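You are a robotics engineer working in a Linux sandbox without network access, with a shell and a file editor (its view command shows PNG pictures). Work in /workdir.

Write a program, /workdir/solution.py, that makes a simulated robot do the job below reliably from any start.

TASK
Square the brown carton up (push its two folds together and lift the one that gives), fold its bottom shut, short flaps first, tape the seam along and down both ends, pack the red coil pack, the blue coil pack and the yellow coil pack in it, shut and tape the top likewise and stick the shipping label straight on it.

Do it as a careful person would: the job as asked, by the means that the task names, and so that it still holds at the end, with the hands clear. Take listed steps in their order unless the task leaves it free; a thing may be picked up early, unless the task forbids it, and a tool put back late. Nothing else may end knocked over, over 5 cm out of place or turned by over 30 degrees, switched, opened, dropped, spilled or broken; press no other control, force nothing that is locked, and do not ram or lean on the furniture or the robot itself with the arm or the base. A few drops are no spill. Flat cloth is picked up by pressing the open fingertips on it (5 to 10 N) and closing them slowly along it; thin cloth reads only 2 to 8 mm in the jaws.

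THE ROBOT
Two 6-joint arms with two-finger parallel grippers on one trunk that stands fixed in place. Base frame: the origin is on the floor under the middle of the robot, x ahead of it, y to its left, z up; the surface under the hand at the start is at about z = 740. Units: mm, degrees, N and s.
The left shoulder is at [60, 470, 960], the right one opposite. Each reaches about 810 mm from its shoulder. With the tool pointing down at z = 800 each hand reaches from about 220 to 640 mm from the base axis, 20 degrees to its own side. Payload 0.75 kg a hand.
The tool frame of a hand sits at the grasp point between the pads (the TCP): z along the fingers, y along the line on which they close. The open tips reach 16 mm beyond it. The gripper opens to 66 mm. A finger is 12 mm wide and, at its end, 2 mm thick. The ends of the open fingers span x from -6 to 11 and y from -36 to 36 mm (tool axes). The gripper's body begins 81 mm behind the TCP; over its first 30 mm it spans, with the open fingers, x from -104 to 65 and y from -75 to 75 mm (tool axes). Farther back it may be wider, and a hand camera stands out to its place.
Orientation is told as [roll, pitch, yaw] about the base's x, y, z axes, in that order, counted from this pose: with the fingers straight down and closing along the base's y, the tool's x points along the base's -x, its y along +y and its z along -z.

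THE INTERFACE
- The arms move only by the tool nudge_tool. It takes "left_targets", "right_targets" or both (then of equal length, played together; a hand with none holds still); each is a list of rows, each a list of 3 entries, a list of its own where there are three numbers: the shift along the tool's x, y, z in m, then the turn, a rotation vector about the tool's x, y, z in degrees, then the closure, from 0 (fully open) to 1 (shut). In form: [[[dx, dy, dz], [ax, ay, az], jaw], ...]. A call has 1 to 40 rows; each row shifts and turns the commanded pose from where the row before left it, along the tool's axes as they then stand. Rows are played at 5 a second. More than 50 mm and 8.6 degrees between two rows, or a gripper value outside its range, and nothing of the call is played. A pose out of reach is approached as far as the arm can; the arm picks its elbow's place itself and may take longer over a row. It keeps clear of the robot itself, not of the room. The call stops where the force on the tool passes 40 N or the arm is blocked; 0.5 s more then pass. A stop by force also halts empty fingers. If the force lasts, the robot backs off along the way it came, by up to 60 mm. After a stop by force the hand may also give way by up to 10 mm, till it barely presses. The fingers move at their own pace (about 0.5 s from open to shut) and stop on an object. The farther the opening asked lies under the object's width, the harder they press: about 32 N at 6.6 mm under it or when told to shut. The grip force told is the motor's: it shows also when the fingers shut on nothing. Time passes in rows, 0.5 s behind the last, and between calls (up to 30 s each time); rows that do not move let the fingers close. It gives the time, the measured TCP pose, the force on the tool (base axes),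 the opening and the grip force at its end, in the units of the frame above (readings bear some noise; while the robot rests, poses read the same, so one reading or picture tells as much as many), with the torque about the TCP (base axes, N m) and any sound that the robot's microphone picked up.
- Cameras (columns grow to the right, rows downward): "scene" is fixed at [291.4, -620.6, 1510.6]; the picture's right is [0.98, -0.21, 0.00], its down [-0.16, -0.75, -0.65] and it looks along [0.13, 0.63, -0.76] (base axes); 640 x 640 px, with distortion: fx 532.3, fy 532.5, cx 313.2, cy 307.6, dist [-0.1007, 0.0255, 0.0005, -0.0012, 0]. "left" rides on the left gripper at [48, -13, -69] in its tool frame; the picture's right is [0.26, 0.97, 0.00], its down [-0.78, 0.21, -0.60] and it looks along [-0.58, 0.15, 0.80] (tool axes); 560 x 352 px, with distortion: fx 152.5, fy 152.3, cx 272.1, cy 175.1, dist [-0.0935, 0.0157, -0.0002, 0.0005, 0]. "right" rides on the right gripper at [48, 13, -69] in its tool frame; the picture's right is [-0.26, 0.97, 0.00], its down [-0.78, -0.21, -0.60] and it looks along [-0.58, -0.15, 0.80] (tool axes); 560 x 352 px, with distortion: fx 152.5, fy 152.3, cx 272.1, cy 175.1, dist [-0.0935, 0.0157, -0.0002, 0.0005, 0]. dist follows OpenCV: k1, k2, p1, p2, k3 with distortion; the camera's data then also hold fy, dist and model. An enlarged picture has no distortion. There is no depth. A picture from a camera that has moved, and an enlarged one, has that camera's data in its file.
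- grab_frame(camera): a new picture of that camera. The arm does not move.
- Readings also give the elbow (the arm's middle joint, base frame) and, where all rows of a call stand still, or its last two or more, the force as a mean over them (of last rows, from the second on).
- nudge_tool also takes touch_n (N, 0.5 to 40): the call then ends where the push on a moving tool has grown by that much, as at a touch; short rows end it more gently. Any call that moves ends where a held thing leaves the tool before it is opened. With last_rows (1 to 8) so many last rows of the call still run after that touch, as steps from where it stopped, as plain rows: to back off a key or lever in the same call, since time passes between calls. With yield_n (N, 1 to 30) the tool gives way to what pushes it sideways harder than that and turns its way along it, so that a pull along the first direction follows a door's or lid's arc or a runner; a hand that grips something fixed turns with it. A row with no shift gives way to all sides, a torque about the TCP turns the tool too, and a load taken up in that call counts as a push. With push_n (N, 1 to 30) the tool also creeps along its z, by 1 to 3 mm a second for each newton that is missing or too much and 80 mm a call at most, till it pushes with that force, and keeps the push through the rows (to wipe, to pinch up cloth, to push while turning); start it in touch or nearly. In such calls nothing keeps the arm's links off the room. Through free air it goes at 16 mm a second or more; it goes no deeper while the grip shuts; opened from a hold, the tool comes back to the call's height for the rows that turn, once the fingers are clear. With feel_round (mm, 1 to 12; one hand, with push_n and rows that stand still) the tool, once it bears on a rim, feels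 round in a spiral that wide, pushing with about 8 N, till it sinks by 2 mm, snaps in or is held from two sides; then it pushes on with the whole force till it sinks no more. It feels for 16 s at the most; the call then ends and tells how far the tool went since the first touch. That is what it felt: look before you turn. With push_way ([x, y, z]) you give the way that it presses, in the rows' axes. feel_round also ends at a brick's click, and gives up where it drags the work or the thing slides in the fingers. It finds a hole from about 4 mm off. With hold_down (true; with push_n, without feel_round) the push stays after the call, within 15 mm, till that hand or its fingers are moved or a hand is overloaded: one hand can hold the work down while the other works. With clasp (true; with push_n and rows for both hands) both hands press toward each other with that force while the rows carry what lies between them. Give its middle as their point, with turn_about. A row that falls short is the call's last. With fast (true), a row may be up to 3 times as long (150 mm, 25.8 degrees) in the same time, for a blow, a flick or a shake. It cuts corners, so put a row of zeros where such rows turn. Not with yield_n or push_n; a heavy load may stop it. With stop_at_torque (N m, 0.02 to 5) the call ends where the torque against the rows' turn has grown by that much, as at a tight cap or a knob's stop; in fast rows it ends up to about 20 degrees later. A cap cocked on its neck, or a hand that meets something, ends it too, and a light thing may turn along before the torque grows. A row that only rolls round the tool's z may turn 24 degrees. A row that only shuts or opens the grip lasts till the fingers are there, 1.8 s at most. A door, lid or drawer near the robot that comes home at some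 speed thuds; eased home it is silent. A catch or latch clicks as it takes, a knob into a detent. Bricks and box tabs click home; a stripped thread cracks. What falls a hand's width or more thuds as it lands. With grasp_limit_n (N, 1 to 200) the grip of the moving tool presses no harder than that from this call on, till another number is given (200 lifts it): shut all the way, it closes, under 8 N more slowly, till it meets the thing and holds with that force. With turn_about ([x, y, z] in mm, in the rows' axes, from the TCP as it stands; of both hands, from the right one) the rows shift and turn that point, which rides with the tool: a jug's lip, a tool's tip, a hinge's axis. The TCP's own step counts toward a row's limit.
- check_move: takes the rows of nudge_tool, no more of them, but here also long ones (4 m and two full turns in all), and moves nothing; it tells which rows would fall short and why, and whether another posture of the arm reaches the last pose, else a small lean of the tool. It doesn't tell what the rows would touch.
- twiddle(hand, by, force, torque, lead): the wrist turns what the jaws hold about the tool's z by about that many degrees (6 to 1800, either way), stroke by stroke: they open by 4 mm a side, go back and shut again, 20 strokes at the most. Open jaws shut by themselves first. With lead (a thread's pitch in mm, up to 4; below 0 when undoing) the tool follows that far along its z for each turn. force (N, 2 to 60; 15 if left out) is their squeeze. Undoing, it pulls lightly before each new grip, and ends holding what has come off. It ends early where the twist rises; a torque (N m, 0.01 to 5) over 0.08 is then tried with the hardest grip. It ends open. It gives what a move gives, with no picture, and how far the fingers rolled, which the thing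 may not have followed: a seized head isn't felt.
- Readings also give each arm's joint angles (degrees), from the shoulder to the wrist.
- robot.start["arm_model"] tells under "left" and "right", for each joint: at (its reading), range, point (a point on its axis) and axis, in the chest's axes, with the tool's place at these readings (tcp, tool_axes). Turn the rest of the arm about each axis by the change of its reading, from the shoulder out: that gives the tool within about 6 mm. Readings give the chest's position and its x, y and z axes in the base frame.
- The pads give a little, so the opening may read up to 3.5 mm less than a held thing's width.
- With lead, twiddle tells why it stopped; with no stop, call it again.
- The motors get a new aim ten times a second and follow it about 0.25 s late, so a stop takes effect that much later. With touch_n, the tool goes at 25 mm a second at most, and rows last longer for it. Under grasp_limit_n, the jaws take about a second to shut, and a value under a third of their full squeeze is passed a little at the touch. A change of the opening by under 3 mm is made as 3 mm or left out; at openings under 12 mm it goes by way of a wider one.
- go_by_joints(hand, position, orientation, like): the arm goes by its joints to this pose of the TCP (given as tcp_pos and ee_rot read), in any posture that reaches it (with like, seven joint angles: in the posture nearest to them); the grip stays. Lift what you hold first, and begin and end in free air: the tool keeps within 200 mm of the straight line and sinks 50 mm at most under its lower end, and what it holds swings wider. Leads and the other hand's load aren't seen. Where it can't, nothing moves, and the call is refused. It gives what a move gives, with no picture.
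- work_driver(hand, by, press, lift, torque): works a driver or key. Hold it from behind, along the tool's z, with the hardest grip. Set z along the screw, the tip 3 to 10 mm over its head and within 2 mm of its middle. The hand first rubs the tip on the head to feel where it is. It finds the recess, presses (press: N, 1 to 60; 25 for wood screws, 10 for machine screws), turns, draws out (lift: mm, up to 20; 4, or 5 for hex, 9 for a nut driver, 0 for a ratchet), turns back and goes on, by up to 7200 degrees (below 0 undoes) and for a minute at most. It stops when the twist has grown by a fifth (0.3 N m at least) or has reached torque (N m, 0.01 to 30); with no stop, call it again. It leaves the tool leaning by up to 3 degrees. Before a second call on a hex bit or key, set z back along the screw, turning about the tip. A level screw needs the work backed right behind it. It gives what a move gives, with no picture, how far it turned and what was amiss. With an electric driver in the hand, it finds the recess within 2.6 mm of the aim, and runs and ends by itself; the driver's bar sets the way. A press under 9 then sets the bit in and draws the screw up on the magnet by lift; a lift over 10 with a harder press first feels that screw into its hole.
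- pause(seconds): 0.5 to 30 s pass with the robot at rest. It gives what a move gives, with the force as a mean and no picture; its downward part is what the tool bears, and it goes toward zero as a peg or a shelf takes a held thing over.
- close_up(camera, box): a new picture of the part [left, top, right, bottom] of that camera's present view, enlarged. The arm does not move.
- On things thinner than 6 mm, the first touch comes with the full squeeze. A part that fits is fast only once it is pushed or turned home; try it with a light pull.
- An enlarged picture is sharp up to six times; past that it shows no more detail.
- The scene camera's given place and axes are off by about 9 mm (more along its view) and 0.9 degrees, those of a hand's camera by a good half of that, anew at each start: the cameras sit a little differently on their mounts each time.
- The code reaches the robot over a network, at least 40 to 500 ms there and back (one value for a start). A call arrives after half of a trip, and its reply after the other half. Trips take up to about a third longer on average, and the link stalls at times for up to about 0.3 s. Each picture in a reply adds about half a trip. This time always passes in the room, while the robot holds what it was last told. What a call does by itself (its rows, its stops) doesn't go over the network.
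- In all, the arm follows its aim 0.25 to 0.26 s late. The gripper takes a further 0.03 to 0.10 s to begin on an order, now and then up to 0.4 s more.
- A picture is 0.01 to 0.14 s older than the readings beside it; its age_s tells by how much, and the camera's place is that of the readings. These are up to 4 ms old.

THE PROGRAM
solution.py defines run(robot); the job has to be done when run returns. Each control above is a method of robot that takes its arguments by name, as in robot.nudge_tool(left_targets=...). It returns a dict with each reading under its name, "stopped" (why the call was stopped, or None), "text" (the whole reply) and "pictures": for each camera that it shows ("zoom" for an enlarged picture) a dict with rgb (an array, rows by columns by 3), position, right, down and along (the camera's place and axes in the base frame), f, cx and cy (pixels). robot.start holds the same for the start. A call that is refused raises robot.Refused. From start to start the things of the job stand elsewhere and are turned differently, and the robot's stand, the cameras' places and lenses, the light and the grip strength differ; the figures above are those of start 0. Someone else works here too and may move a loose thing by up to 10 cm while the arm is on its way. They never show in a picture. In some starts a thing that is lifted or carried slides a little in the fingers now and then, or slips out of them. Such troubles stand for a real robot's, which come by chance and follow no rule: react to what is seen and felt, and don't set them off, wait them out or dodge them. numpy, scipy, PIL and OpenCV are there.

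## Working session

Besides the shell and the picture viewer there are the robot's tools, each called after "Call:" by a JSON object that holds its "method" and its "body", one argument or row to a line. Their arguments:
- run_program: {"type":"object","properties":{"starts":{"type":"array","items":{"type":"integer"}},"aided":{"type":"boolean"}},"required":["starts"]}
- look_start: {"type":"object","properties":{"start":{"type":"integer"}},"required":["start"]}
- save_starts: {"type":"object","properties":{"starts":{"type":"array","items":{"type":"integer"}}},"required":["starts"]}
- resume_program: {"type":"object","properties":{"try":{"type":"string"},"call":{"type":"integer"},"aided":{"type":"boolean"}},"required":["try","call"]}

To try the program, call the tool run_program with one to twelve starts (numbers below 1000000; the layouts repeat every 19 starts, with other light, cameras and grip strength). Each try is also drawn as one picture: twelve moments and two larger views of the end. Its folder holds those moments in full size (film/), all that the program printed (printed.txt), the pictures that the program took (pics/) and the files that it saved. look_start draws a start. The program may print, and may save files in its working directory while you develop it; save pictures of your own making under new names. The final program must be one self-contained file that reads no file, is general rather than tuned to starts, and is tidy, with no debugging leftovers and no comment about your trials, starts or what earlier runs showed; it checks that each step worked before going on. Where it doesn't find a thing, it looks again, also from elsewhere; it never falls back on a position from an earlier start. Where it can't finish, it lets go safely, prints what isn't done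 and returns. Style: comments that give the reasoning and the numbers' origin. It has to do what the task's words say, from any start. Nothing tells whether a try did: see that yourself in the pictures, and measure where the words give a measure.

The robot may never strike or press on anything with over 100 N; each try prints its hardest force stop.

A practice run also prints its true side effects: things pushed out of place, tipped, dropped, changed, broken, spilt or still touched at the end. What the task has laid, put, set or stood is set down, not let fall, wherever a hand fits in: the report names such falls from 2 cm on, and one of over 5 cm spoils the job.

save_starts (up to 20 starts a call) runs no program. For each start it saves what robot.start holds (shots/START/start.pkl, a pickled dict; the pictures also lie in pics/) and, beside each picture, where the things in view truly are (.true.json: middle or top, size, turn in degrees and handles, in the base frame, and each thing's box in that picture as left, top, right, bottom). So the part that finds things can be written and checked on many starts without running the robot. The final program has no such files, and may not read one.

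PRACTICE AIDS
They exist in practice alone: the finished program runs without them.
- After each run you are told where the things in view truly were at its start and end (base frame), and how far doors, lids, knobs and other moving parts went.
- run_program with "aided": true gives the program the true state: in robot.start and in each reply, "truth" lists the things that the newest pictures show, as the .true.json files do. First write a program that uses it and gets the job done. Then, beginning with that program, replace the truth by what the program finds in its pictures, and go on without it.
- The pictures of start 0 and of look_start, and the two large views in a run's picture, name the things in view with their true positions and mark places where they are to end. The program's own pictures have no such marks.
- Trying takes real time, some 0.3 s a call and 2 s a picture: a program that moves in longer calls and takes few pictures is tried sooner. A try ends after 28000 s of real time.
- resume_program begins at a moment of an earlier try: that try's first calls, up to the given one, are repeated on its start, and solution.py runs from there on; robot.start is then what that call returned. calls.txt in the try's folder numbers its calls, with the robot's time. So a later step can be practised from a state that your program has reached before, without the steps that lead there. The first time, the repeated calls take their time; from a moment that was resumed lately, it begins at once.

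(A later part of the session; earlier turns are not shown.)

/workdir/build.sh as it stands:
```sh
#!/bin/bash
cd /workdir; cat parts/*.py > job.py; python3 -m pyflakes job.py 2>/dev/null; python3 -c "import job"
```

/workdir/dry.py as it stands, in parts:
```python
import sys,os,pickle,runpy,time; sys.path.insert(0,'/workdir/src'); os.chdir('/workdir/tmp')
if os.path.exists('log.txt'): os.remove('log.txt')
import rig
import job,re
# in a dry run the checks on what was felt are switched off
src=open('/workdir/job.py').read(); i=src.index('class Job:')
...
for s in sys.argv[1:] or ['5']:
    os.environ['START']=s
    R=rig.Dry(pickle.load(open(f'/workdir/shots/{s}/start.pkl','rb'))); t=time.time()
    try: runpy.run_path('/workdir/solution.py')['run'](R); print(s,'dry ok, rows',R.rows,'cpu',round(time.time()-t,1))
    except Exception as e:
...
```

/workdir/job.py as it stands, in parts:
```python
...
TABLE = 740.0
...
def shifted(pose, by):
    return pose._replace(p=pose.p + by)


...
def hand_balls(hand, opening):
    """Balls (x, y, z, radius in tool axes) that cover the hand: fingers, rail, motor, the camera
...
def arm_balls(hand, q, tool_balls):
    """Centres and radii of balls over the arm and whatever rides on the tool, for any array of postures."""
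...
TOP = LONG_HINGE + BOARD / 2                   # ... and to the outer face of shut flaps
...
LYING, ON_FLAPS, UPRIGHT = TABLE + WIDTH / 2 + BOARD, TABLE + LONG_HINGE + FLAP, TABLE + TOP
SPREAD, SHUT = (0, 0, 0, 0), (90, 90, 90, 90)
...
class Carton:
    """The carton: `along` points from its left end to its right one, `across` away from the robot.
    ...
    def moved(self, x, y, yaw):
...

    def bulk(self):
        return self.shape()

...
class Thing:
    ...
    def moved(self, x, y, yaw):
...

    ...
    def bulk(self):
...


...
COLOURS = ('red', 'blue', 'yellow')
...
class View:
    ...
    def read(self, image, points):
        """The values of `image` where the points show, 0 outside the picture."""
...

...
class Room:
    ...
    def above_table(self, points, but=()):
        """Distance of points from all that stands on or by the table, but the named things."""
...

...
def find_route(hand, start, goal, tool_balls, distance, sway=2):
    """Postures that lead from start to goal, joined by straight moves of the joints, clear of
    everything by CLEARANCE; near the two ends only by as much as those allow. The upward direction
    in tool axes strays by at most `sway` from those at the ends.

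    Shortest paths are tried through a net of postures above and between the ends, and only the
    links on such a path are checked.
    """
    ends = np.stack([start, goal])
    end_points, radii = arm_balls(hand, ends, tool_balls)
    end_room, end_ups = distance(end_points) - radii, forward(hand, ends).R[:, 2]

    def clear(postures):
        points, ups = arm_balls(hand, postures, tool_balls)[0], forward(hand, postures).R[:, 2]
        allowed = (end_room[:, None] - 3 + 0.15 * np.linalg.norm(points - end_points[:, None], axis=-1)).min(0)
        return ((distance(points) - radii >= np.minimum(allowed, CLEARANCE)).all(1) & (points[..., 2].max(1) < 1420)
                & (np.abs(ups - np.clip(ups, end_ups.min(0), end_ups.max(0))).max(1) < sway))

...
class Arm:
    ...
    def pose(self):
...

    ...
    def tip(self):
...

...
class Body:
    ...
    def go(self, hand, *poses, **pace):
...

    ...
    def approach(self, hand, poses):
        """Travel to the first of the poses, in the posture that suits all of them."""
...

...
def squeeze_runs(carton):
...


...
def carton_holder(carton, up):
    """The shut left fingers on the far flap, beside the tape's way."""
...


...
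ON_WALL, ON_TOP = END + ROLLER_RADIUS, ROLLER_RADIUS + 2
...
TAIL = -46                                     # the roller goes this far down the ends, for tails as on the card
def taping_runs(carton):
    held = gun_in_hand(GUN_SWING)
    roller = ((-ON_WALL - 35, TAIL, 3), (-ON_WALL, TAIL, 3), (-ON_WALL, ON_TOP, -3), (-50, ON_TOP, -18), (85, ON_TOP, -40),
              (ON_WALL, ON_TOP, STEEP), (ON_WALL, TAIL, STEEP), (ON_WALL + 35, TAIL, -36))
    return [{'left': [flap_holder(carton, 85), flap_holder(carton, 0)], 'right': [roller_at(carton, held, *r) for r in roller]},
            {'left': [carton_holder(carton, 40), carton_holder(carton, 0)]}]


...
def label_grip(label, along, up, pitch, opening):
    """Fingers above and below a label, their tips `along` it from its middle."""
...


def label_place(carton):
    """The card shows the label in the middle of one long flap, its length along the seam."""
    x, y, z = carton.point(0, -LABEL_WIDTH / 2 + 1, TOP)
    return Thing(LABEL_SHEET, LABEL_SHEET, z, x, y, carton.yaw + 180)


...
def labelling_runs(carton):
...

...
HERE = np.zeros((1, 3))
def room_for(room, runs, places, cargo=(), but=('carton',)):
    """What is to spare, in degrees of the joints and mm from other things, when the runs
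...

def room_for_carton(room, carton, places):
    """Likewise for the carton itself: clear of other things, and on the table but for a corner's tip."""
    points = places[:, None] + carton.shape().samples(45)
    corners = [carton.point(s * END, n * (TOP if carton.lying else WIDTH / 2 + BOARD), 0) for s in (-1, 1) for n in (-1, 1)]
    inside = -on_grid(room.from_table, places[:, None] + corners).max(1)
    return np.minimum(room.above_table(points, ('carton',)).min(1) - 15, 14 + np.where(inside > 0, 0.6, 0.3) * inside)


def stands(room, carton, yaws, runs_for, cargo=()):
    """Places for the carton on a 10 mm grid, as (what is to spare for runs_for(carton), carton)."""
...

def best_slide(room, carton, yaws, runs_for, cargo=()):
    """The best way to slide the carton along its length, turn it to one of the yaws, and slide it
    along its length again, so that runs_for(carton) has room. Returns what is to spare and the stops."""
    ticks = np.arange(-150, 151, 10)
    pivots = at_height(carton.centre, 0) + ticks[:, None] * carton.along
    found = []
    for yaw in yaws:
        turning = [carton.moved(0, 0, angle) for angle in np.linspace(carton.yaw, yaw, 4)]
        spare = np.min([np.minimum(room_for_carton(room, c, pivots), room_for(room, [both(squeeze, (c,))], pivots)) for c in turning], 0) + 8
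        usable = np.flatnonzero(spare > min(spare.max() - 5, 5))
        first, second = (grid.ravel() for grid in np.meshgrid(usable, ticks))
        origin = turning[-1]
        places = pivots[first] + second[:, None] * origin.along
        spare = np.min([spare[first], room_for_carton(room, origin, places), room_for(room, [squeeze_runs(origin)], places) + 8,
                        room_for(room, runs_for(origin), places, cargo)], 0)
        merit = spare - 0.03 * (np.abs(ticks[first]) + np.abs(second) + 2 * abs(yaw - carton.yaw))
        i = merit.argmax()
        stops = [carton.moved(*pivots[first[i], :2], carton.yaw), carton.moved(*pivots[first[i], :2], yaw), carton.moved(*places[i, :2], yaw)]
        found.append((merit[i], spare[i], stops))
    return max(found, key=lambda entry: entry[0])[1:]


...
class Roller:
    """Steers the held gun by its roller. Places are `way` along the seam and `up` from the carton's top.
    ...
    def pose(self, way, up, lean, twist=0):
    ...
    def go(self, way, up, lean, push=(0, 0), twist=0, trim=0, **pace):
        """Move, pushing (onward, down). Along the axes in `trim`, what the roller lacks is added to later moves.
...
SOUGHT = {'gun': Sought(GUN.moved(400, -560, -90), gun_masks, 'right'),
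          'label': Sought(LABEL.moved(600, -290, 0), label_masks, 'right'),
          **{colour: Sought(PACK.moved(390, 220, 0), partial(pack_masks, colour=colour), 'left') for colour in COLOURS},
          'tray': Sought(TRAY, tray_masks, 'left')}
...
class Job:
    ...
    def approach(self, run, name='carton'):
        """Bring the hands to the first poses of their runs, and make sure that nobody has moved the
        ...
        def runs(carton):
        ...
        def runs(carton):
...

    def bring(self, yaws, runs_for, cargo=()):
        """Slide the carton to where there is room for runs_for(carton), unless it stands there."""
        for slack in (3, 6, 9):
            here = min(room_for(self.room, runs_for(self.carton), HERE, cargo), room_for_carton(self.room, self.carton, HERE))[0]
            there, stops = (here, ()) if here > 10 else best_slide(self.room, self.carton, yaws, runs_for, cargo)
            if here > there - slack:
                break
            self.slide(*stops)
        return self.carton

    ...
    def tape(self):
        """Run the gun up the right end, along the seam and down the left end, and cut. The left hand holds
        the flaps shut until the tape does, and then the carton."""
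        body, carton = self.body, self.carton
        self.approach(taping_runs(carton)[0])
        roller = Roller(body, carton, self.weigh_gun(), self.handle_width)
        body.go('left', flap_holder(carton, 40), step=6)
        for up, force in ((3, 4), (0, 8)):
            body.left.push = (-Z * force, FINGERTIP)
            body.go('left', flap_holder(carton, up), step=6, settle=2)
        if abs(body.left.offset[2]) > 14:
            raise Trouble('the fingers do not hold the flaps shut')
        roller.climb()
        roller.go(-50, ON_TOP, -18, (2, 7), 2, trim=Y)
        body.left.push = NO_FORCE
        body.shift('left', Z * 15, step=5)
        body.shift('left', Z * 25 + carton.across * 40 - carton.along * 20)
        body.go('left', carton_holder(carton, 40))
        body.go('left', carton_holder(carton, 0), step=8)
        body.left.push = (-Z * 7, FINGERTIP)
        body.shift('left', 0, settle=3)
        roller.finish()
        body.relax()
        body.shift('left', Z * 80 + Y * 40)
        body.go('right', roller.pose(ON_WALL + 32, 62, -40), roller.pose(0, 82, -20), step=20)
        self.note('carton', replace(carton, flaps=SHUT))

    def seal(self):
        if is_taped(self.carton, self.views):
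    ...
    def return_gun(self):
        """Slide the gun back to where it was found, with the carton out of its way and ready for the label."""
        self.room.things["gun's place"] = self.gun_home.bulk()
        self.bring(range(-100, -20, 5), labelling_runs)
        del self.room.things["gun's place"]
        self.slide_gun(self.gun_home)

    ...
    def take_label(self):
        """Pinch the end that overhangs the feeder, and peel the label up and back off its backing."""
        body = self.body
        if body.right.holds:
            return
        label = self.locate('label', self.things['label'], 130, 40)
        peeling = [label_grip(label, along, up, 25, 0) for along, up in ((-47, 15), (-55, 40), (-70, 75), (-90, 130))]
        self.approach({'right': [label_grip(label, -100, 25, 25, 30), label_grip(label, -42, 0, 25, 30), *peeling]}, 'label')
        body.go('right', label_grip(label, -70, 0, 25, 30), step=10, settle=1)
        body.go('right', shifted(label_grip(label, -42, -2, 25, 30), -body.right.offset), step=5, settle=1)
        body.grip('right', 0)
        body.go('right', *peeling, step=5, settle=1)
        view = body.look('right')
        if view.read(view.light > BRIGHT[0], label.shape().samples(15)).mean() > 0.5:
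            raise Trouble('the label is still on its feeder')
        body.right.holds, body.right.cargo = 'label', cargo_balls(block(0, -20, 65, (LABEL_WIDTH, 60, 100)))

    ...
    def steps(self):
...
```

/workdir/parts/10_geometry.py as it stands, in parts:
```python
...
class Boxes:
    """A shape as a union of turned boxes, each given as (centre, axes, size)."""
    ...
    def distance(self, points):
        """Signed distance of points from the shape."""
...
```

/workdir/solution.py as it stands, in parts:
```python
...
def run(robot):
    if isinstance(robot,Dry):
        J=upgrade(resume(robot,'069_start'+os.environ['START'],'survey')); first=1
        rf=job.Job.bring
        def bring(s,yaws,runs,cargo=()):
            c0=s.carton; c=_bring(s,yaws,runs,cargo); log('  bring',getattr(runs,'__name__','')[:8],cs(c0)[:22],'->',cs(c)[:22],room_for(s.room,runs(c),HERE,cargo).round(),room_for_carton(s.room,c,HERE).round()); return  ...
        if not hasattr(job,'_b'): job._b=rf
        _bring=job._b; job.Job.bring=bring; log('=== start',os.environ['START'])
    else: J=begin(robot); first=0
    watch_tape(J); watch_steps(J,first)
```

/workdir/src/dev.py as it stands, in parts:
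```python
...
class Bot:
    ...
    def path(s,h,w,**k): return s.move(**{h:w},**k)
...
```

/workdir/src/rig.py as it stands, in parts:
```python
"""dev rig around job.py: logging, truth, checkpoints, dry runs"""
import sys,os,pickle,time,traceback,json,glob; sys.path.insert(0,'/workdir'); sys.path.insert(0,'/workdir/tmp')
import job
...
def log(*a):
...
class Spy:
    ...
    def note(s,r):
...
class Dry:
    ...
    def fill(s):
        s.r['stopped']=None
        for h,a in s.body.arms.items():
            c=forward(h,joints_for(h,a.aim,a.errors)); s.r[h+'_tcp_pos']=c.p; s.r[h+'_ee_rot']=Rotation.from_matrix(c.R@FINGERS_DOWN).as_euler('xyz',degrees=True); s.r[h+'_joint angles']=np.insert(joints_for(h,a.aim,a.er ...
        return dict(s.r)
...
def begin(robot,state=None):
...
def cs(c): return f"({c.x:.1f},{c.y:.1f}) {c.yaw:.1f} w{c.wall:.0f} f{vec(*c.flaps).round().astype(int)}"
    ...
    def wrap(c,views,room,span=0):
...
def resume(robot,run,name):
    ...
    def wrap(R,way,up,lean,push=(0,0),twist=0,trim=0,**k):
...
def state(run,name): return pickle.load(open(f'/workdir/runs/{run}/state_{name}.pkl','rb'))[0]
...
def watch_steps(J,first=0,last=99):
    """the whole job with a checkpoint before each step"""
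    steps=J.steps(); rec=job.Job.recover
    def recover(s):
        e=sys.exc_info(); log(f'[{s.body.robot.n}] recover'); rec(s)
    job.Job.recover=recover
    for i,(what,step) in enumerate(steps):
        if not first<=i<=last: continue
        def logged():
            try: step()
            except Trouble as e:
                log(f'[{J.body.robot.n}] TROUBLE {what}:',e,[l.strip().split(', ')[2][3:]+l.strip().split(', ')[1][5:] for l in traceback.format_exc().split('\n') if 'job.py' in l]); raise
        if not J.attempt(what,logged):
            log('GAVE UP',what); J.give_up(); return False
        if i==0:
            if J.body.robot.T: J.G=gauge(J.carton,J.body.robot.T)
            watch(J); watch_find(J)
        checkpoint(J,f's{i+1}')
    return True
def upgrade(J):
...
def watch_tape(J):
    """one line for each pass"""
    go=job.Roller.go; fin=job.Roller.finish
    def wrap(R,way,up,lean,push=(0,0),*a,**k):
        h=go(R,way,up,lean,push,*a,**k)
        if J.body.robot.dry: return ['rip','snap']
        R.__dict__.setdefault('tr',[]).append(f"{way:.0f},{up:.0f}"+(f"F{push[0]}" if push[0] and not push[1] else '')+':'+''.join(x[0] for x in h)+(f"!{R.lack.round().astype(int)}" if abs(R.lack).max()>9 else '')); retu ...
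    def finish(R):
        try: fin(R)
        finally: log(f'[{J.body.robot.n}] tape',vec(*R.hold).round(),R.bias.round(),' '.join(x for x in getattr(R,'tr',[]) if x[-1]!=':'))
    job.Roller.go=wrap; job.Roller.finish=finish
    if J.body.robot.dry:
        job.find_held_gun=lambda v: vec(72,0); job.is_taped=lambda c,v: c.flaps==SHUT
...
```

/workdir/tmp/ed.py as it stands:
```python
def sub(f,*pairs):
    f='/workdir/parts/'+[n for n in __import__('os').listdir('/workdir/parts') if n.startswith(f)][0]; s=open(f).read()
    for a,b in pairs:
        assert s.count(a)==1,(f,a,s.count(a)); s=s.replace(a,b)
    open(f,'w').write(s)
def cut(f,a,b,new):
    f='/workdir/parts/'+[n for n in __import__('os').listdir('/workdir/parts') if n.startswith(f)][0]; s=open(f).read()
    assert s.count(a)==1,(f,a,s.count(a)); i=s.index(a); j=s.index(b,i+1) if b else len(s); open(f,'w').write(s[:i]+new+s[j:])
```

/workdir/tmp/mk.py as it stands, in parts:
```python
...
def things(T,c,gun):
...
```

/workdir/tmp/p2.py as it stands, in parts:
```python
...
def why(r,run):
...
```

```bash
cd /workdir && python3 - <<'E'
import sys; sys.path.insert(0,'/workdir/tmp')
from ed import *
sub('50',(".max(1) < sway))",".max(1) < sway * scatter))"),("in tool axes strays by at most `sway` from those at the ends.","in tool axes strays from those at the ends by `sway`, or by more where there is no such way."))
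s=open('/workdir/src/rig.py').read()
s=s.replace("=max(a.opening,22)","=max(a.opening,52 if a.holds in COLOURS else 22)")
s=s.replace("steps=J.steps(); rec=job.Job.recover\n","steps=J.steps(); rec=job.__dict__.setdefault('_rec',job.Job.recover)\n")
s=s.replace("    go=job.Roller.go; fin=job.Roller.finish\n    def wrap(R,way,up,lean,push=(0,0),*a","    go,fin=job.__dict__.setdefault('_ro',(job.Roller.go,job.Roller.finish))\n    def wrap(R,way,up,lean,push=(0,0),*a")
open('/workdir/src/rig.py','w').write(s)
s=open('/workdir/solution.py').read()
s=s.replace("log('  bring',getattr(runs,'__name__','')[:8],cs(c0)[:22],'->',cs(c)[:22],room_for(s.room,runs(c),HERE,cargo).round(),room_for_carton(s.room,c,HERE).round())","log('~',getattr(runs,'__name__','')[:4],f'{c.x:.0f},{c.y:.0f},{c.yaw:.0f}' if c is not c0 else '',int(min(room_for(s.room,runs(c),HERE,cargo),room_for_carton(s.room,c,HERE))[0]))")
s=s.replace("        rf=job.Job.bring\n","        rf=job.Job.bring; rs=job.__dict__.setdefault('_rs',job.relay_spot)\n        def spot(room): x=rs(room); log('~ relay',int(x[0])); return x\n        job.relay_spot=spot\n")
open('/workdir/solution.py','w').write(s)
E
./build.sh; timeout 570 python3 dry.py 0 1 3 7 8 13 14 15 | uniq | cut -c1-200; grep -v "^## check\|tape \[" tmp/log.txt | uniq | cut -c1-200 | tr '\n' ' ' | sed 's/===/\n/g' | cut -c1-600
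```

```text
take the label: no clear way for the right arm
0 dry ok, rows 4620 cpu 38.0
take the label: no clear way for the right arm
1 dry ok, rows 4389 cpu 34.8
tape the top: no clear way for the right arm
3 dry ok, rows 4472 cpu 48.9
tape the top: no clear way for the right arm
7 dry ok, rows 4504 cpu 36.2
8 dry ok, rows 4578 cpu 36.2
13 dry ok, rows 4420 cpu 32.4
14 dry ok, rows 4280 cpu 29.2
take the label: no clear way for the right arm
15 dry ok, rows 4526 cpu 37.1

 start 0 ~ fold  10 ~ tapi 362,-184,-35 12 ~ <lam 345,-163,-85 22 ~ relay 21 ~ relay 22 ~ pack  14 ~ relay 21 ~ pack  14 ~ relay 21 ~ pack  14 ~ relay 21 ~ fold  12 ~ tapi 374,-229,-45 10 ~ labe 361,-215,-50 10 [618] TROUBLE take the label: no clear way for the right arm ['take_label2054', 'approach1644', 'approach1068', 'travel1038', 'find_route811'] [618] recover [628] TROUBLE take the label: no clear way for the right arm ['take_label2054', 'approach1644', 'approach1068', 'travel1038', 'find_route811'] [628] recover [638] TROUBLE take the label: no clear way for the right arm ['take_label20
 start 1 ~ fold  13 ~ tapi 369,-181,-35 9 ~ <lam 380,-163,-80 21 ~ relay 16 ~ relay 22 ~ pack  14 ~ relay 16 ~ pack  14 ~ relay 16 ~ pack  14 ~ relay 16 ~ fold  12 ~ tapi 400,-190,-40 17 ~ labe  22 [577] TROUBLE take the label: no clear way for the right arm ['take_label2054', 'approach1644', 'approach1068', 'travel1038', 'find_route811'] [577] recover [587] TROUBLE take the label: no clear way for the right arm ['take_label2054', 'approach1644', 'approach1068', 'travel1038', 'find_route811'] [587] recover [597] TROUBLE take the label: no clear way for the right arm ['take_label2054', 'approac
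 start 3 ~ fold  12 ~ tapi 363,-173,-35 7 ~ <lam 379,-184,-80 19 ~ relay 14 ~ relay 22 ~ pack  11 ~ relay 14 ~ pack  11 ~ relay 14 ~ pack  11 ~ relay 14 ~ fold  11 ~ tapi 388,-176,-40 6 [517] TROUBLE tape the top: no clear way for the right arm ['seal1957', 'tape1929', 'approach1644', 'approach1068', 'travel1038', 'find_route811'] [517] recover ~ tapi  6 [546] TROUBLE tape the top: no clear way for the right arm ['seal1957', 'tape1929', 'approach1644', 'approach1068', 'travel1038', 'find_route811'] [546] recover ~ tapi  6 [575] TROUBLE tape the top: no clear way for the right arm ['seal1957', 
 start 7 ~ fold  12 ~ tapi 361,-206,-40 9 ~ <lam 363,-183,-80 19 ~ relay -13 ~ relay 22 ~ pack  14 ~ relay 22 ~ pack  14 ~ relay 22 ~ pack  14 ~ relay 22 ~ fold 440,-110,-90 15 ~ fold  15 ~ tapi 407,-147,-35 10 [531] TROUBLE tape the top: no clear way for the right arm ['seal1957', 'tape1929', 'approach1644', 'approach1068', 'travel1038', 'find_route811'] [531] recover ~ tapi  10 [560] TROUBLE tape the top: no clear way for the right arm ['seal1957', 'tape1929', 'approach1644', 'approach1068', 'travel1038', 'find_route811'] [560] recover ~ tapi  10 [589] TROUBLE tape the top: no clear way for 
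 start 8 ~ fold  13 ~ tapi 380,-200,-40 9 ~ <lam 374,-128,-80 22 ~ relay 0 ~ relay 22 ~ pack  14 ~ relay 22 ~ pack  14 ~ relay 22 ~ pack  14 ~ relay 22 ~ fold 417,-92,-90 19 ~ fold  19 ~ tapi 394,-203,-40 16 ~ labe 356,-171,-40 5 
 start 13 ~ fold  11 ~ tapi 364,-189,-35 12 ~ <lam 346,-167,-85 21 ~ relay 21 ~ relay 22 ~ pack  15 ~ relay 21 ~ pack  15 ~ relay 21 ~ pack  15 ~ relay 21 ~ fold  13 ~ tapi 391,-135,-30 3 ~ labe  12 
 start 14 ~ fold  8 ~ tapi 398,-196,-40 5 ~ <lam 404,-193,-80 16 ~ relay -11 ~ relay -2 ~ relay 14 ~ pack  10 ~ relay 14 ~ pack  10 ~ relay 14 ~ pack  10 ~ relay 14 ~ fold 403,-161,-90 11 ~ fold  11 ~ tapi 426,-190,-40 14 ~ labe  15 
 start 15 ~ fold  10 ~ tapi 362,-184,-35 12 ~ <lam 345,-163,-85 22 ~ relay 19 ~ relay 21 ~ relay 22 ~ pack  14 ~ relay 19 ~ pack  14 ~ relay 19 ~ pack  14 ~ relay 19 ~ fold  13 ~ tapi 376,-226,-45 11 ~ labe  18 [593] TROUBLE take the label: no clear way for the right arm ['take_label2054', 'approach1644', 'approach1068', 'travel1038', 'find_route811'] [593] recover [603] TROUBLE take the label: no clear way for the right arm ['take_label2054', 'approach1644', 'approach1068', 'travel1038', 'find_route811'] [603] recover [613] TROUBLE take the label: no clear way for the right arm ['take_label20
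```

```bash
cd /workdir && cat >> src/rig.py <<'E'
def watch_route(J):
    fr=job.__dict__.setdefault('_fr',job.find_route)
    def wrap(hand,start,goal,balls,distance,sway=2):
        try: return fr(hand,start,goal,balls,distance,sway)
        except Trouble:
            pts,r=arm_balls(hand,np.stack([start,goal]),balls); room=J.room
            for q,p in zip((start,goal),pts):
                d={n:s.distance(p)-r for n,s in {**room.things,'fixed':room.fixed}.items()}; d['table']=p[:,2]-TABLE-r; d['all']=distance(p)-r
                log('  route',hand,q.round(),{n:(int(v.min()),int(v.argmin())) for n,v in d.items() if v.min()<25},len(balls))
            s=J.body.robot; J.body.robot=None; pickle.dump((J,hand,start,goal,balls,sway),open(f'route_{os.environ.get("START","")}.pkl','wb')); J.body.robot=s
            raise
    job.find_route=wrap
E
sed -i 's/watch_tape(J); watch_steps/job.TRIES=1 if first else 4; watch_route(J); watch_tape(J); watch_steps/' solution.py; timeout 570 python3 dry.py 0 1 3 7 15 >/dev/null; grep "route \|===" tmp/log.txt | cut -c1-200
```

```text
=== start 0
  route right [ 27.   9.  94.  -4.  52. -69.] {} 20
  route right [  39.   24.  135. -146.   46. -103.] {'carton': (-19, 11), 'all': (-19, 11)} 20
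=== start 1
  route right [ 20.   9. 104.   9.  27. -83.] {} 20
  route right [  37.   31.  117. -134.   40. -115.] {'carton': (-19, 11), 'all': (-19, 11)} 20
=== start 3
  route right [ -24.   -7.  106.   -0.   81. -150.] {} 88
  route right [ 14.  22.  70.  13.  76. -38.] {'label': (1, 79), 'all': (1, 79)} 88
=== start 7
  route right [ -31.    3.   95.    0.   82. -161.] {} 88
  route right [ 17.  33.  52.  13.  83. -37.] {'label': (11, 79), 'all': (11, 79)} 88
=== start 15
  route right [ 18.   7.  96.   1.  51. -80.] {} 20
  route right [  38.   24.  134. -133.   48. -108.] {'carton': (-19, 11), 'all': (-19, 11)} 20
```

```bash
cd /workdir && python3 - <<'E'
import sys; sys.path.insert(0,'/workdir/tmp')
from ed import *
sub('50',("- 3 + 0.15 * np.linalg","- 3 + 0.15 / scatter ** 2 * np.linalg"))
sub('70',("roller = ((-ON_WALL - 35, TAIL, 3), (-ON_WALL, TAIL, 3),","roller = ((-ON_WALL - 20, ON_TOP, 3), (-ON_WALL - 18, TAIL, 3),"),
('''def label_place(carton):''','''def peeling_run(label):
    """Up to the label's overhanging end, and with it up and back."""
    return [label_grip(label, along, up, 25, opening)
            for along, up, opening in ((-95, 25, 30), (-70, 0, 30), (-42, -2, 30), (-47, 15, 0), (-55, 40, 0), (-70, 75, 0), (-90, 130, 0))]


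def swept_by(hand, poses, below):
    """The space that the lower parts of a hand take up in these poses."""
    balls = hand_balls(hand, 30)
    return Boxes((centre, np.eye(3), [1.8 * radius] * 3) for pose in poses
                 for centre, radius in zip(pose.p + balls[:, :3] @ pose.R.T, balls[:, 3]) if centre[2] - radius < below)


def label_place(carton):'''))
sub('80',('''        peeling = [label_grip(label, along, up, 25, 0) for along, up in ((-47, 15), (-55, 40), (-70, 75), (-90, 130))]
        self.approach({'right': [label_grip(label, -100, 25, 25, 30), label_grip(label, -42, 0, 25, 30), *peeling]}, 'label')
        body.go('right', label_grip(label, -70, 0, 25, 30), step=10, settle=1)
        body.go('right', shifted(label_grip(label, -42, -2, 25, 30), -body.right.offset), step=5, settle=1)
''','''        _, before, astride, *peeling = run = peeling_run(label)
        self.approach({'right': run}, 'label')
        body.go('right', before, step=10, settle=1)
        body.go('right', shifted(astride, -body.right.offset), step=5, settle=1)
'''),('''        self.room.things["gun's place"] = self.gun_home.bulk()
        self.bring(range(-100, -20, 5), labelling_runs)
        del self.room.things["gun's place"]
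''','''        self.room.things['kept free'] = self.gun_home.bulk() + swept_by('right', peeling_run(self.things['label'])[:3:2], UPRIGHT + TOP + 15)
        try:
            self.bring(range(-100, -20, 5), labelling_runs)
        finally:
            del self.room.things['kept free']
'''),("with the carton out of its way and ready for the label.","with the carton clear of that place and of the way to the label."))
E
./build.sh;  timeout 570 python3 dry.py 0 1 3 7 8 13 14 15 | uniq | cut -c1-200; grep -v "^## check\|tape \[\|relay\|pack " tmp/log.txt | uniq | cut -c1-200 | tr '\n' ' ' | sed 's/===/\n/g' | cut -c1-500
```

```text
take the label: no clear way for the right arm
0 dry ok, rows 4422 cpu 40.5
take the label: no clear way for the right arm
1 dry ok, rows 4207 cpu 42.4
3 dry ok, rows 4429 cpu 36.0
7 dry ok, rows 4460 cpu 35.9
8 dry ok, rows 4729 cpu 35.9
tape the top: the left arm cannot follow its path
13 dry ok, rows 3914 cpu 27.7
14 dry ok, rows 4356 cpu 34.2
take the label: no clear way for the right arm
15 dry ok, rows 4344 cpu 41.5

 start 0 ~ fold  10 ~ tapi 355,-207,-40 8 ~ <lam 350,-157,-85 22 ~ fold  12 ~ tapi 374,-229,-45 10 ~ labe 381,-236,-45 -19   route right [ 27.   9.  94.  -4.  52. -69.] {} 20   route right [  38.   24.  134. -146.   46. -103.] {'carton': (-16, 11), 'all': (-16, 11)} 20 [618] TROUBLE take the label: no clear way for the right arm ['take_label2069', 'approach1657', 'approach1068', 'travel1038', 'find_route811'] GAVE UP take the label [618] recover 
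 start 1 ~ fold  13 ~ tapi 364,-201,-40 6 ~ <lam 377,-162,-80 21 ~ fold  12 ~ tapi 400,-200,-40 15 ~ labe 415,-213,-45 -20   route right [ 20.   9. 104.   9.  27. -83.] {} 20   route right [  36.   31.  116. -134.   39. -115.] {'carton': (-19, 11), 'all': (-19, 11)} 20 [590] TROUBLE take the label: no clear way for the right arm ['take_label2069', 'approach1657', 'approach1068', 'travel1038', 'find_route811'] GAVE UP take the label [590] recover 
 start 3 ~ fold  12 ~ tapi 361,-206,-40 7 ~ <lam 371,-189,-80 19 ~ fold  11 ~ tapi 395,-183,-40 12 ~ labe 351,-142,-25 4 
 start 7 ~ fold  12 ~ tapi 361,-206,-40 8 ~ <lam 363,-183,-80 19 ~ fold 440,-110,-90 15 ~ fold  15 ~ tapi 402,-178,-40 11 ~ labe 368,-139,-25 3 
 start 8 ~ fold  13 ~ tapi 365,-207,-40 6 ~ <lam 372,-138,-80 22 ~ fold 417,-92,-90 19 ~ fold  19 ~ tapi 394,-203,-40 16 ~ labe 314,-79,-90 10 
 start 13 ~ fold  11 ~ tapi 339,-191,-35 8 ~ <lam 340,-158,-80 22 ~ fold  13 ~ tapi 392,-144,-35 4 [549] TROUBLE tape the top: the left arm cannot follow its path ['seal1970', 'tape1955', 'go1009', 'move1003'] GAVE UP tape the top [549] recover 
 start 14 ~ fold  8 ~ tapi 390,-220,-45 0 ~ <lam 399,-205,-80 16 ~ fold 403,-161,-90 11 ~ fold  11 ~ tapi 411,-187,-40 10 ~ labe 392,-161,-25 4 
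 start 15 ~ fold  10 ~ tapi 355,-207,-40 8 ~ <lam 340,-161,-80 22 ~ fold  13 ~ tapi 376,-226,-45 11 ~ labe 393,-272,-75 -19   route right [ 18.   7.  96.   1.  51. -80.] {} 20   route right [  37.   25.  133. -133.   48. -108.] {'carton': (-16, 11), 'all': (-16, 11)} 20 [611] TROUBLE take the label: no clear way for the right arm ['take_label2069', 'approach1657', 'approach1068', 'travel1038', 'find_route811'] GAVE UP take the label [611] recover 
```

```bash
cd /workdir && cat > tmp/u6.py <<'E'
import sys; sys.path.insert(0,'/workdir/src'); sys.path.insert(0,'/workdir/tmp')
from rig import *
from p2 import why
for s in (0,1,3,7,8,13,14,15):
    J=state(f'069_start{s}','survey'); room=J.room
    for k in SOUGHT: t=J.things[k]; J.note(k,SOUGHT[k].thing.moved(t.x,t.y,t.yaw))
    for k in COLOURS: del room.things[k]
    L=J.things['label']; room.things['free']=swept_by('right', peeling_run(L)[:3:2], UPRIGHT + TOP + 15)
    c=Carton(0,0,0,False,90,SHUT,SHUT); out=[]
    for yaw in (-100,-90,-75,-60,-45,-30):
        S=stands(room,c,[yaw],lambda c:[squeeze_runs(c)]) 
        r=copy.copy(room); r.things={k:v for k,v in room.things.items() if k!='free'}
        if not S: continue
        P=np.array([(b.x,b.y,0) for _,b in S]); o=c.moved(0,0,yaw)
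        sp=np.min([room_for_carton(room,o,P),room_for(r,[squeeze_runs(o)],P)+8,room_for(r,labelling_runs(o),P)],0); i=sp.argmax(); out.append(f'{yaw}:{sp[i]:.0f}({P[i,0]:.0f},{P[i,1]:.0f})')
    print(s,f'L({L.x:.0f},{L.y:.0f},{L.yaw:.0f})',*out,why(r,{'right':peeling_run(L)})[:18])
E
python3 tmp/u6.py
```

```text
0 L(572,-230,12) -100:20(360,-50) -90:22(310,-90) -75:22(460,-30) -60:12(460,-40) -45:14(380,-50) -30:4(350,-100) r j7@6  24 ( 24)  
1 L(645,-219,6) -100:21(370,-60) -90:22(340,-80) -75:20(380,-70) -60:10(440,-60) -45:17(390,-60) -30:4(350,-100) r j7@6  24 ( 24)  
3 L(590,-366,-10) -100:22(360,-150) -90:22(340,-160) -75:22(410,-140) -60:17(490,-120) -45:22(400,-140) -30:7(410,-160) r j7@6  34 ( 34)  
7 L(631,-329,0) -100:22(360,-150) -90:22(340,-160) -75:22(410,-130) -60:16(480,-110) -45:22(390,-140) -30:7(410,-160) r j7@6  23 ( 23)  
8 L(621,-237,30) -100:22(360,-140) -90:22(340,-150) -75:22(390,-30) -60:14(470,-80) -45:20(400,-110) -30:5(400,-150) r j7@6  17 ( 17)  
13 L(575,-323,-4) -100:22(370,-110) -90:22(310,-130) -75:22(410,-110) -60:16(480,-100) -45:20(390,-100) -30:5(400,-120) r j7@6  33 ( 33)  
14 L(675,-336,14) -100:22(400,-180) -90:22(390,-210) -75:22(420,-180) -60:22(460,-180) -45:21(440,-190) -30:10(410,-220) r j7@6  12 ( 12)  
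15 L(586,-288,0) -100:22(380,-80) -90:22(310,-110) -75:22(410,-80) -60:13(470,-70) -45:18(390,-80) -30:4(350,-130) r j7@6  30 ( 30)  
```

```bash
cd /workdir && sed -n 1955p job.py; python3 - <<'E'
import sys; sys.path.insert(0,'/workdir/tmp')
from ed import *
sub('70',("roller = ((-ON_WALL - 20, ON_TOP, 3), (-ON_WALL - 18, TAIL, 3),","roller = ((-ON_WALL - 22, TAIL + 10, 3), (-ON_WALL, TAIL, 3),"),
('''def room_for_carton(room, carton, places):
    """Likewise for the carton itself: clear of other things, and on the table but for a corner's tip."""''','''def room_for_carton(room, carton, places, avoid=Boxes()):
    """Likewise for the carton itself: clear of other things and of the space to avoid, and on the table but for a corner's tip."""'''),
("    return np.minimum(room.above_table(points, ('carton',)).min(1) - 15, 14 +","    apart = np.minimum(room.above_table(points, ('carton',)), avoid.distance(points)).min(1)\n    return np.minimum(apart - 15, 14 +"),
("def best_slide(room, carton, yaws, runs_for, cargo=()):","def best_slide(room, carton, yaws, runs_for, cargo, avoid):"),
("room_for_carton(room, origin, places), room_for(room, [squeeze_runs(origin)], places) + 8,\n                        room_for","room_for_carton(room, origin, places, avoid),\n                        room_for(room, [squeeze_runs(origin)], places) + 8, room_for"))
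sub('80',("    def bring(self, yaws, runs_for, cargo=()):","    def bring(self, yaws, runs_for, cargo=(), avoid=Boxes()):"),
("room_for_carton(self.room, self.carton, HERE))[0]","room_for_carton(self.room, self.carton, HERE, avoid))[0]"),
("yaws, runs_for, cargo)\n","yaws, runs_for, cargo, avoid)\n"),
('''        self.room.things['kept free'] = self.gun_home.bulk() + swept_by('right', peeling_run(self.things['label'])[:3:2], UPRIGHT + TOP + 15)
        try:
            self.bring(range(-100, -20, 5), labelling_runs)
        finally:
            del self.room.things['kept free']
''','''        to_label = swept_by('right', peeling_run(self.things['label'])[:3:2], UPRIGHT + TOP + 15)
        self.bring(range(-100, -29, 10), labelling_runs, avoid=self.gun_home.bulk() + to_label)
'''),
('''        body.go('left', carton_holder(carton, 40))
''','''        self.note('carton', replace(carton, flaps=SHUT))
        body.approach('left', taping_runs(carton)[1]['left'])
'''),('''roller.pose(0, 82, -20), step=20)
        self.note('carton', replace(carton, flaps=SHUT))
''','''roller.pose(0, 82, -20), step=20)
'''))
s=open('/workdir/solution.py').read()
s=s.replace("def bring(s,yaws,runs,cargo=()):","def bring(s,yaws,runs,cargo=(),avoid=Boxes()):").replace("_bring(s,yaws,runs,cargo)","_bring(s,yaws,runs,cargo,avoid)").replace("room_for_carton(s.room,c,HERE)","room_for_carton(s.room,c,HERE,avoid)")
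open('/workdir/solution.py','w').write(s)
E
cp solution.py src/whole.py; cat > dryall.sh <<'E'
#!/bin/bash
cd /workdir; ./build.sh; cp solution.py tmp/keep.py; cp src/whole.py solution.py; timeout 570 python3 dry.py ${@:-0 1 3 7 8 13 14 15} | grep -v "dry ok" | uniq | cut -c1-300; cp tmp/keep.py solution.py
grep -v "^## check\|tape \[\|relay\|pack \|recover\|GAVE" tmp/log.txt | uniq | cut -c1-200 | tr '\n' ' ' | sed 's/===/\n/g' | cut -c1-500
E
chmod +x dryall.sh; ./dryall.sh
```

```text
        body.go('left', carton_holder(carton, 40))

 start 0 ~ fold  10 ~ tapi 362,-184,-35 12 ~ <lam 345,-163,-85 22 ~ fold  12 ~ tapi 374,-229,-45 10 ~ labe 341,-75,-80 11 
 start 1 ~ fold  13 ~ tapi 369,-181,-35 9 ~ <lam 380,-163,-80 21 ~ fold  12 ~ tapi 400,-190,-40 17 ~ labe 377,-62,-80 22 
 start 3 ~ fold  12 ~ tapi 363,-173,-35 7 ~ <lam 379,-184,-80 19 ~ fold  11 ~ tapi 388,-186,-40 10 ~ labe 393,-140,-80 22 
 start 7 ~ fold  12 ~ tapi 361,-206,-40 9 ~ <lam 363,-183,-80 19 ~ fold 440,-110,-90 15 ~ fold  15 ~ tapi 407,-167,-35 14 ~ labe 386,-146,-50 21 
 start 8 ~ fold  13 ~ tapi 380,-200,-40 9 ~ <lam 374,-128,-80 22 ~ fold 417,-92,-90 19 ~ fold  19 ~ tapi 394,-203,-40 16 ~ labe 377,-104,-80 22 
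 start 13 ~ fold  11 ~ tapi 364,-189,-35 12 ~ <lam 346,-167,-85 21 ~ fold  13 ~ tapi 400,-140,-30 4 ~ labe 426,-105,-90 22 
 start 14 ~ fold  8 ~ tapi 398,-196,-40 5 ~ <lam 404,-193,-80 16 ~ fold 403,-161,-90 11 ~ fold  11 ~ tapi 426,-190,-40 14 ~ labe  15 
 start 15 ~ fold  10 ~ tapi 362,-184,-35 12 ~ <lam 345,-163,-85 22 ~ fold  13 ~ tapi 376,-226,-45 10 ~ labe 353,-98,-80 21 
```

```bash
cd /workdir && cat > src/whole.py <<'E'
import sys; sys.path.insert(0,'/workdir/src')
from rig import *
def run(robot):
    if isinstance(robot,Dry):
        J=upgrade(resume(robot,'069_start'+os.environ['START'],'survey')); first=1; job.TRIES=1
        rs=job.__dict__.setdefault('_rs',job.relay_spot)
        def spot(room): x=rs(room); log('~ relay',int(x[0])); return x
        job.relay_spot=spot; log('=== start',os.environ['START'])
    else: J=begin(robot); first=0
    watch_bring(J); watch_route(J); watch_tape(J); watch_steps(J,first)
E
cat >> src/rig.py <<'E'
def watch_bring(J):
    _bring=job.__dict__.setdefault('_b',job.Job.bring)
    def bring(s,yaws,runs,cargo=(),avoid=Boxes()):
        c0=s.carton; c=_bring(s,yaws,runs,cargo,avoid); log('~',getattr(runs,'__name__','')[:4],f'{c.x:.0f},{c.y:.0f},{c.yaw:.0f}' if c is not c0 else '',int(min(room_for(s.room,runs(c),HERE,cargo),room_for_carton(s.room,c,HERE,avoid))[0])); return c
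    job.Job.bring=bring
def carry_on(robot,run,i,last=99):
    J=resume(robot,run,f's{i}'); watch_bring(J); watch_route(J); watch_tape(J); watch_steps(J,i,last); return J
E
cat > brief.sh <<'E'
#!/bin/bash
# brief.sh RUN : troubles of each start of a run
for d in /workdir/runs/$1*; do echo "== $(basename $d) $(grep -c '## check' $d/log.txt) steps, $(grep '## check' $d/log.txt | tail -1 | cut -d' ' -f3-5)"; grep "TROUBLE\|GAVE\|!!\|route \|tape \[" $d/log.txt | cut -c1-${W:-260}; grep -A12 Traceback $d/printed.txt | tail -5; done
E
chmod +x brief.sh; cp src/whole.py solution.py; python3 dry.py 14
```

```text
14 dry ok, rows 4307 cpu 26.0
```

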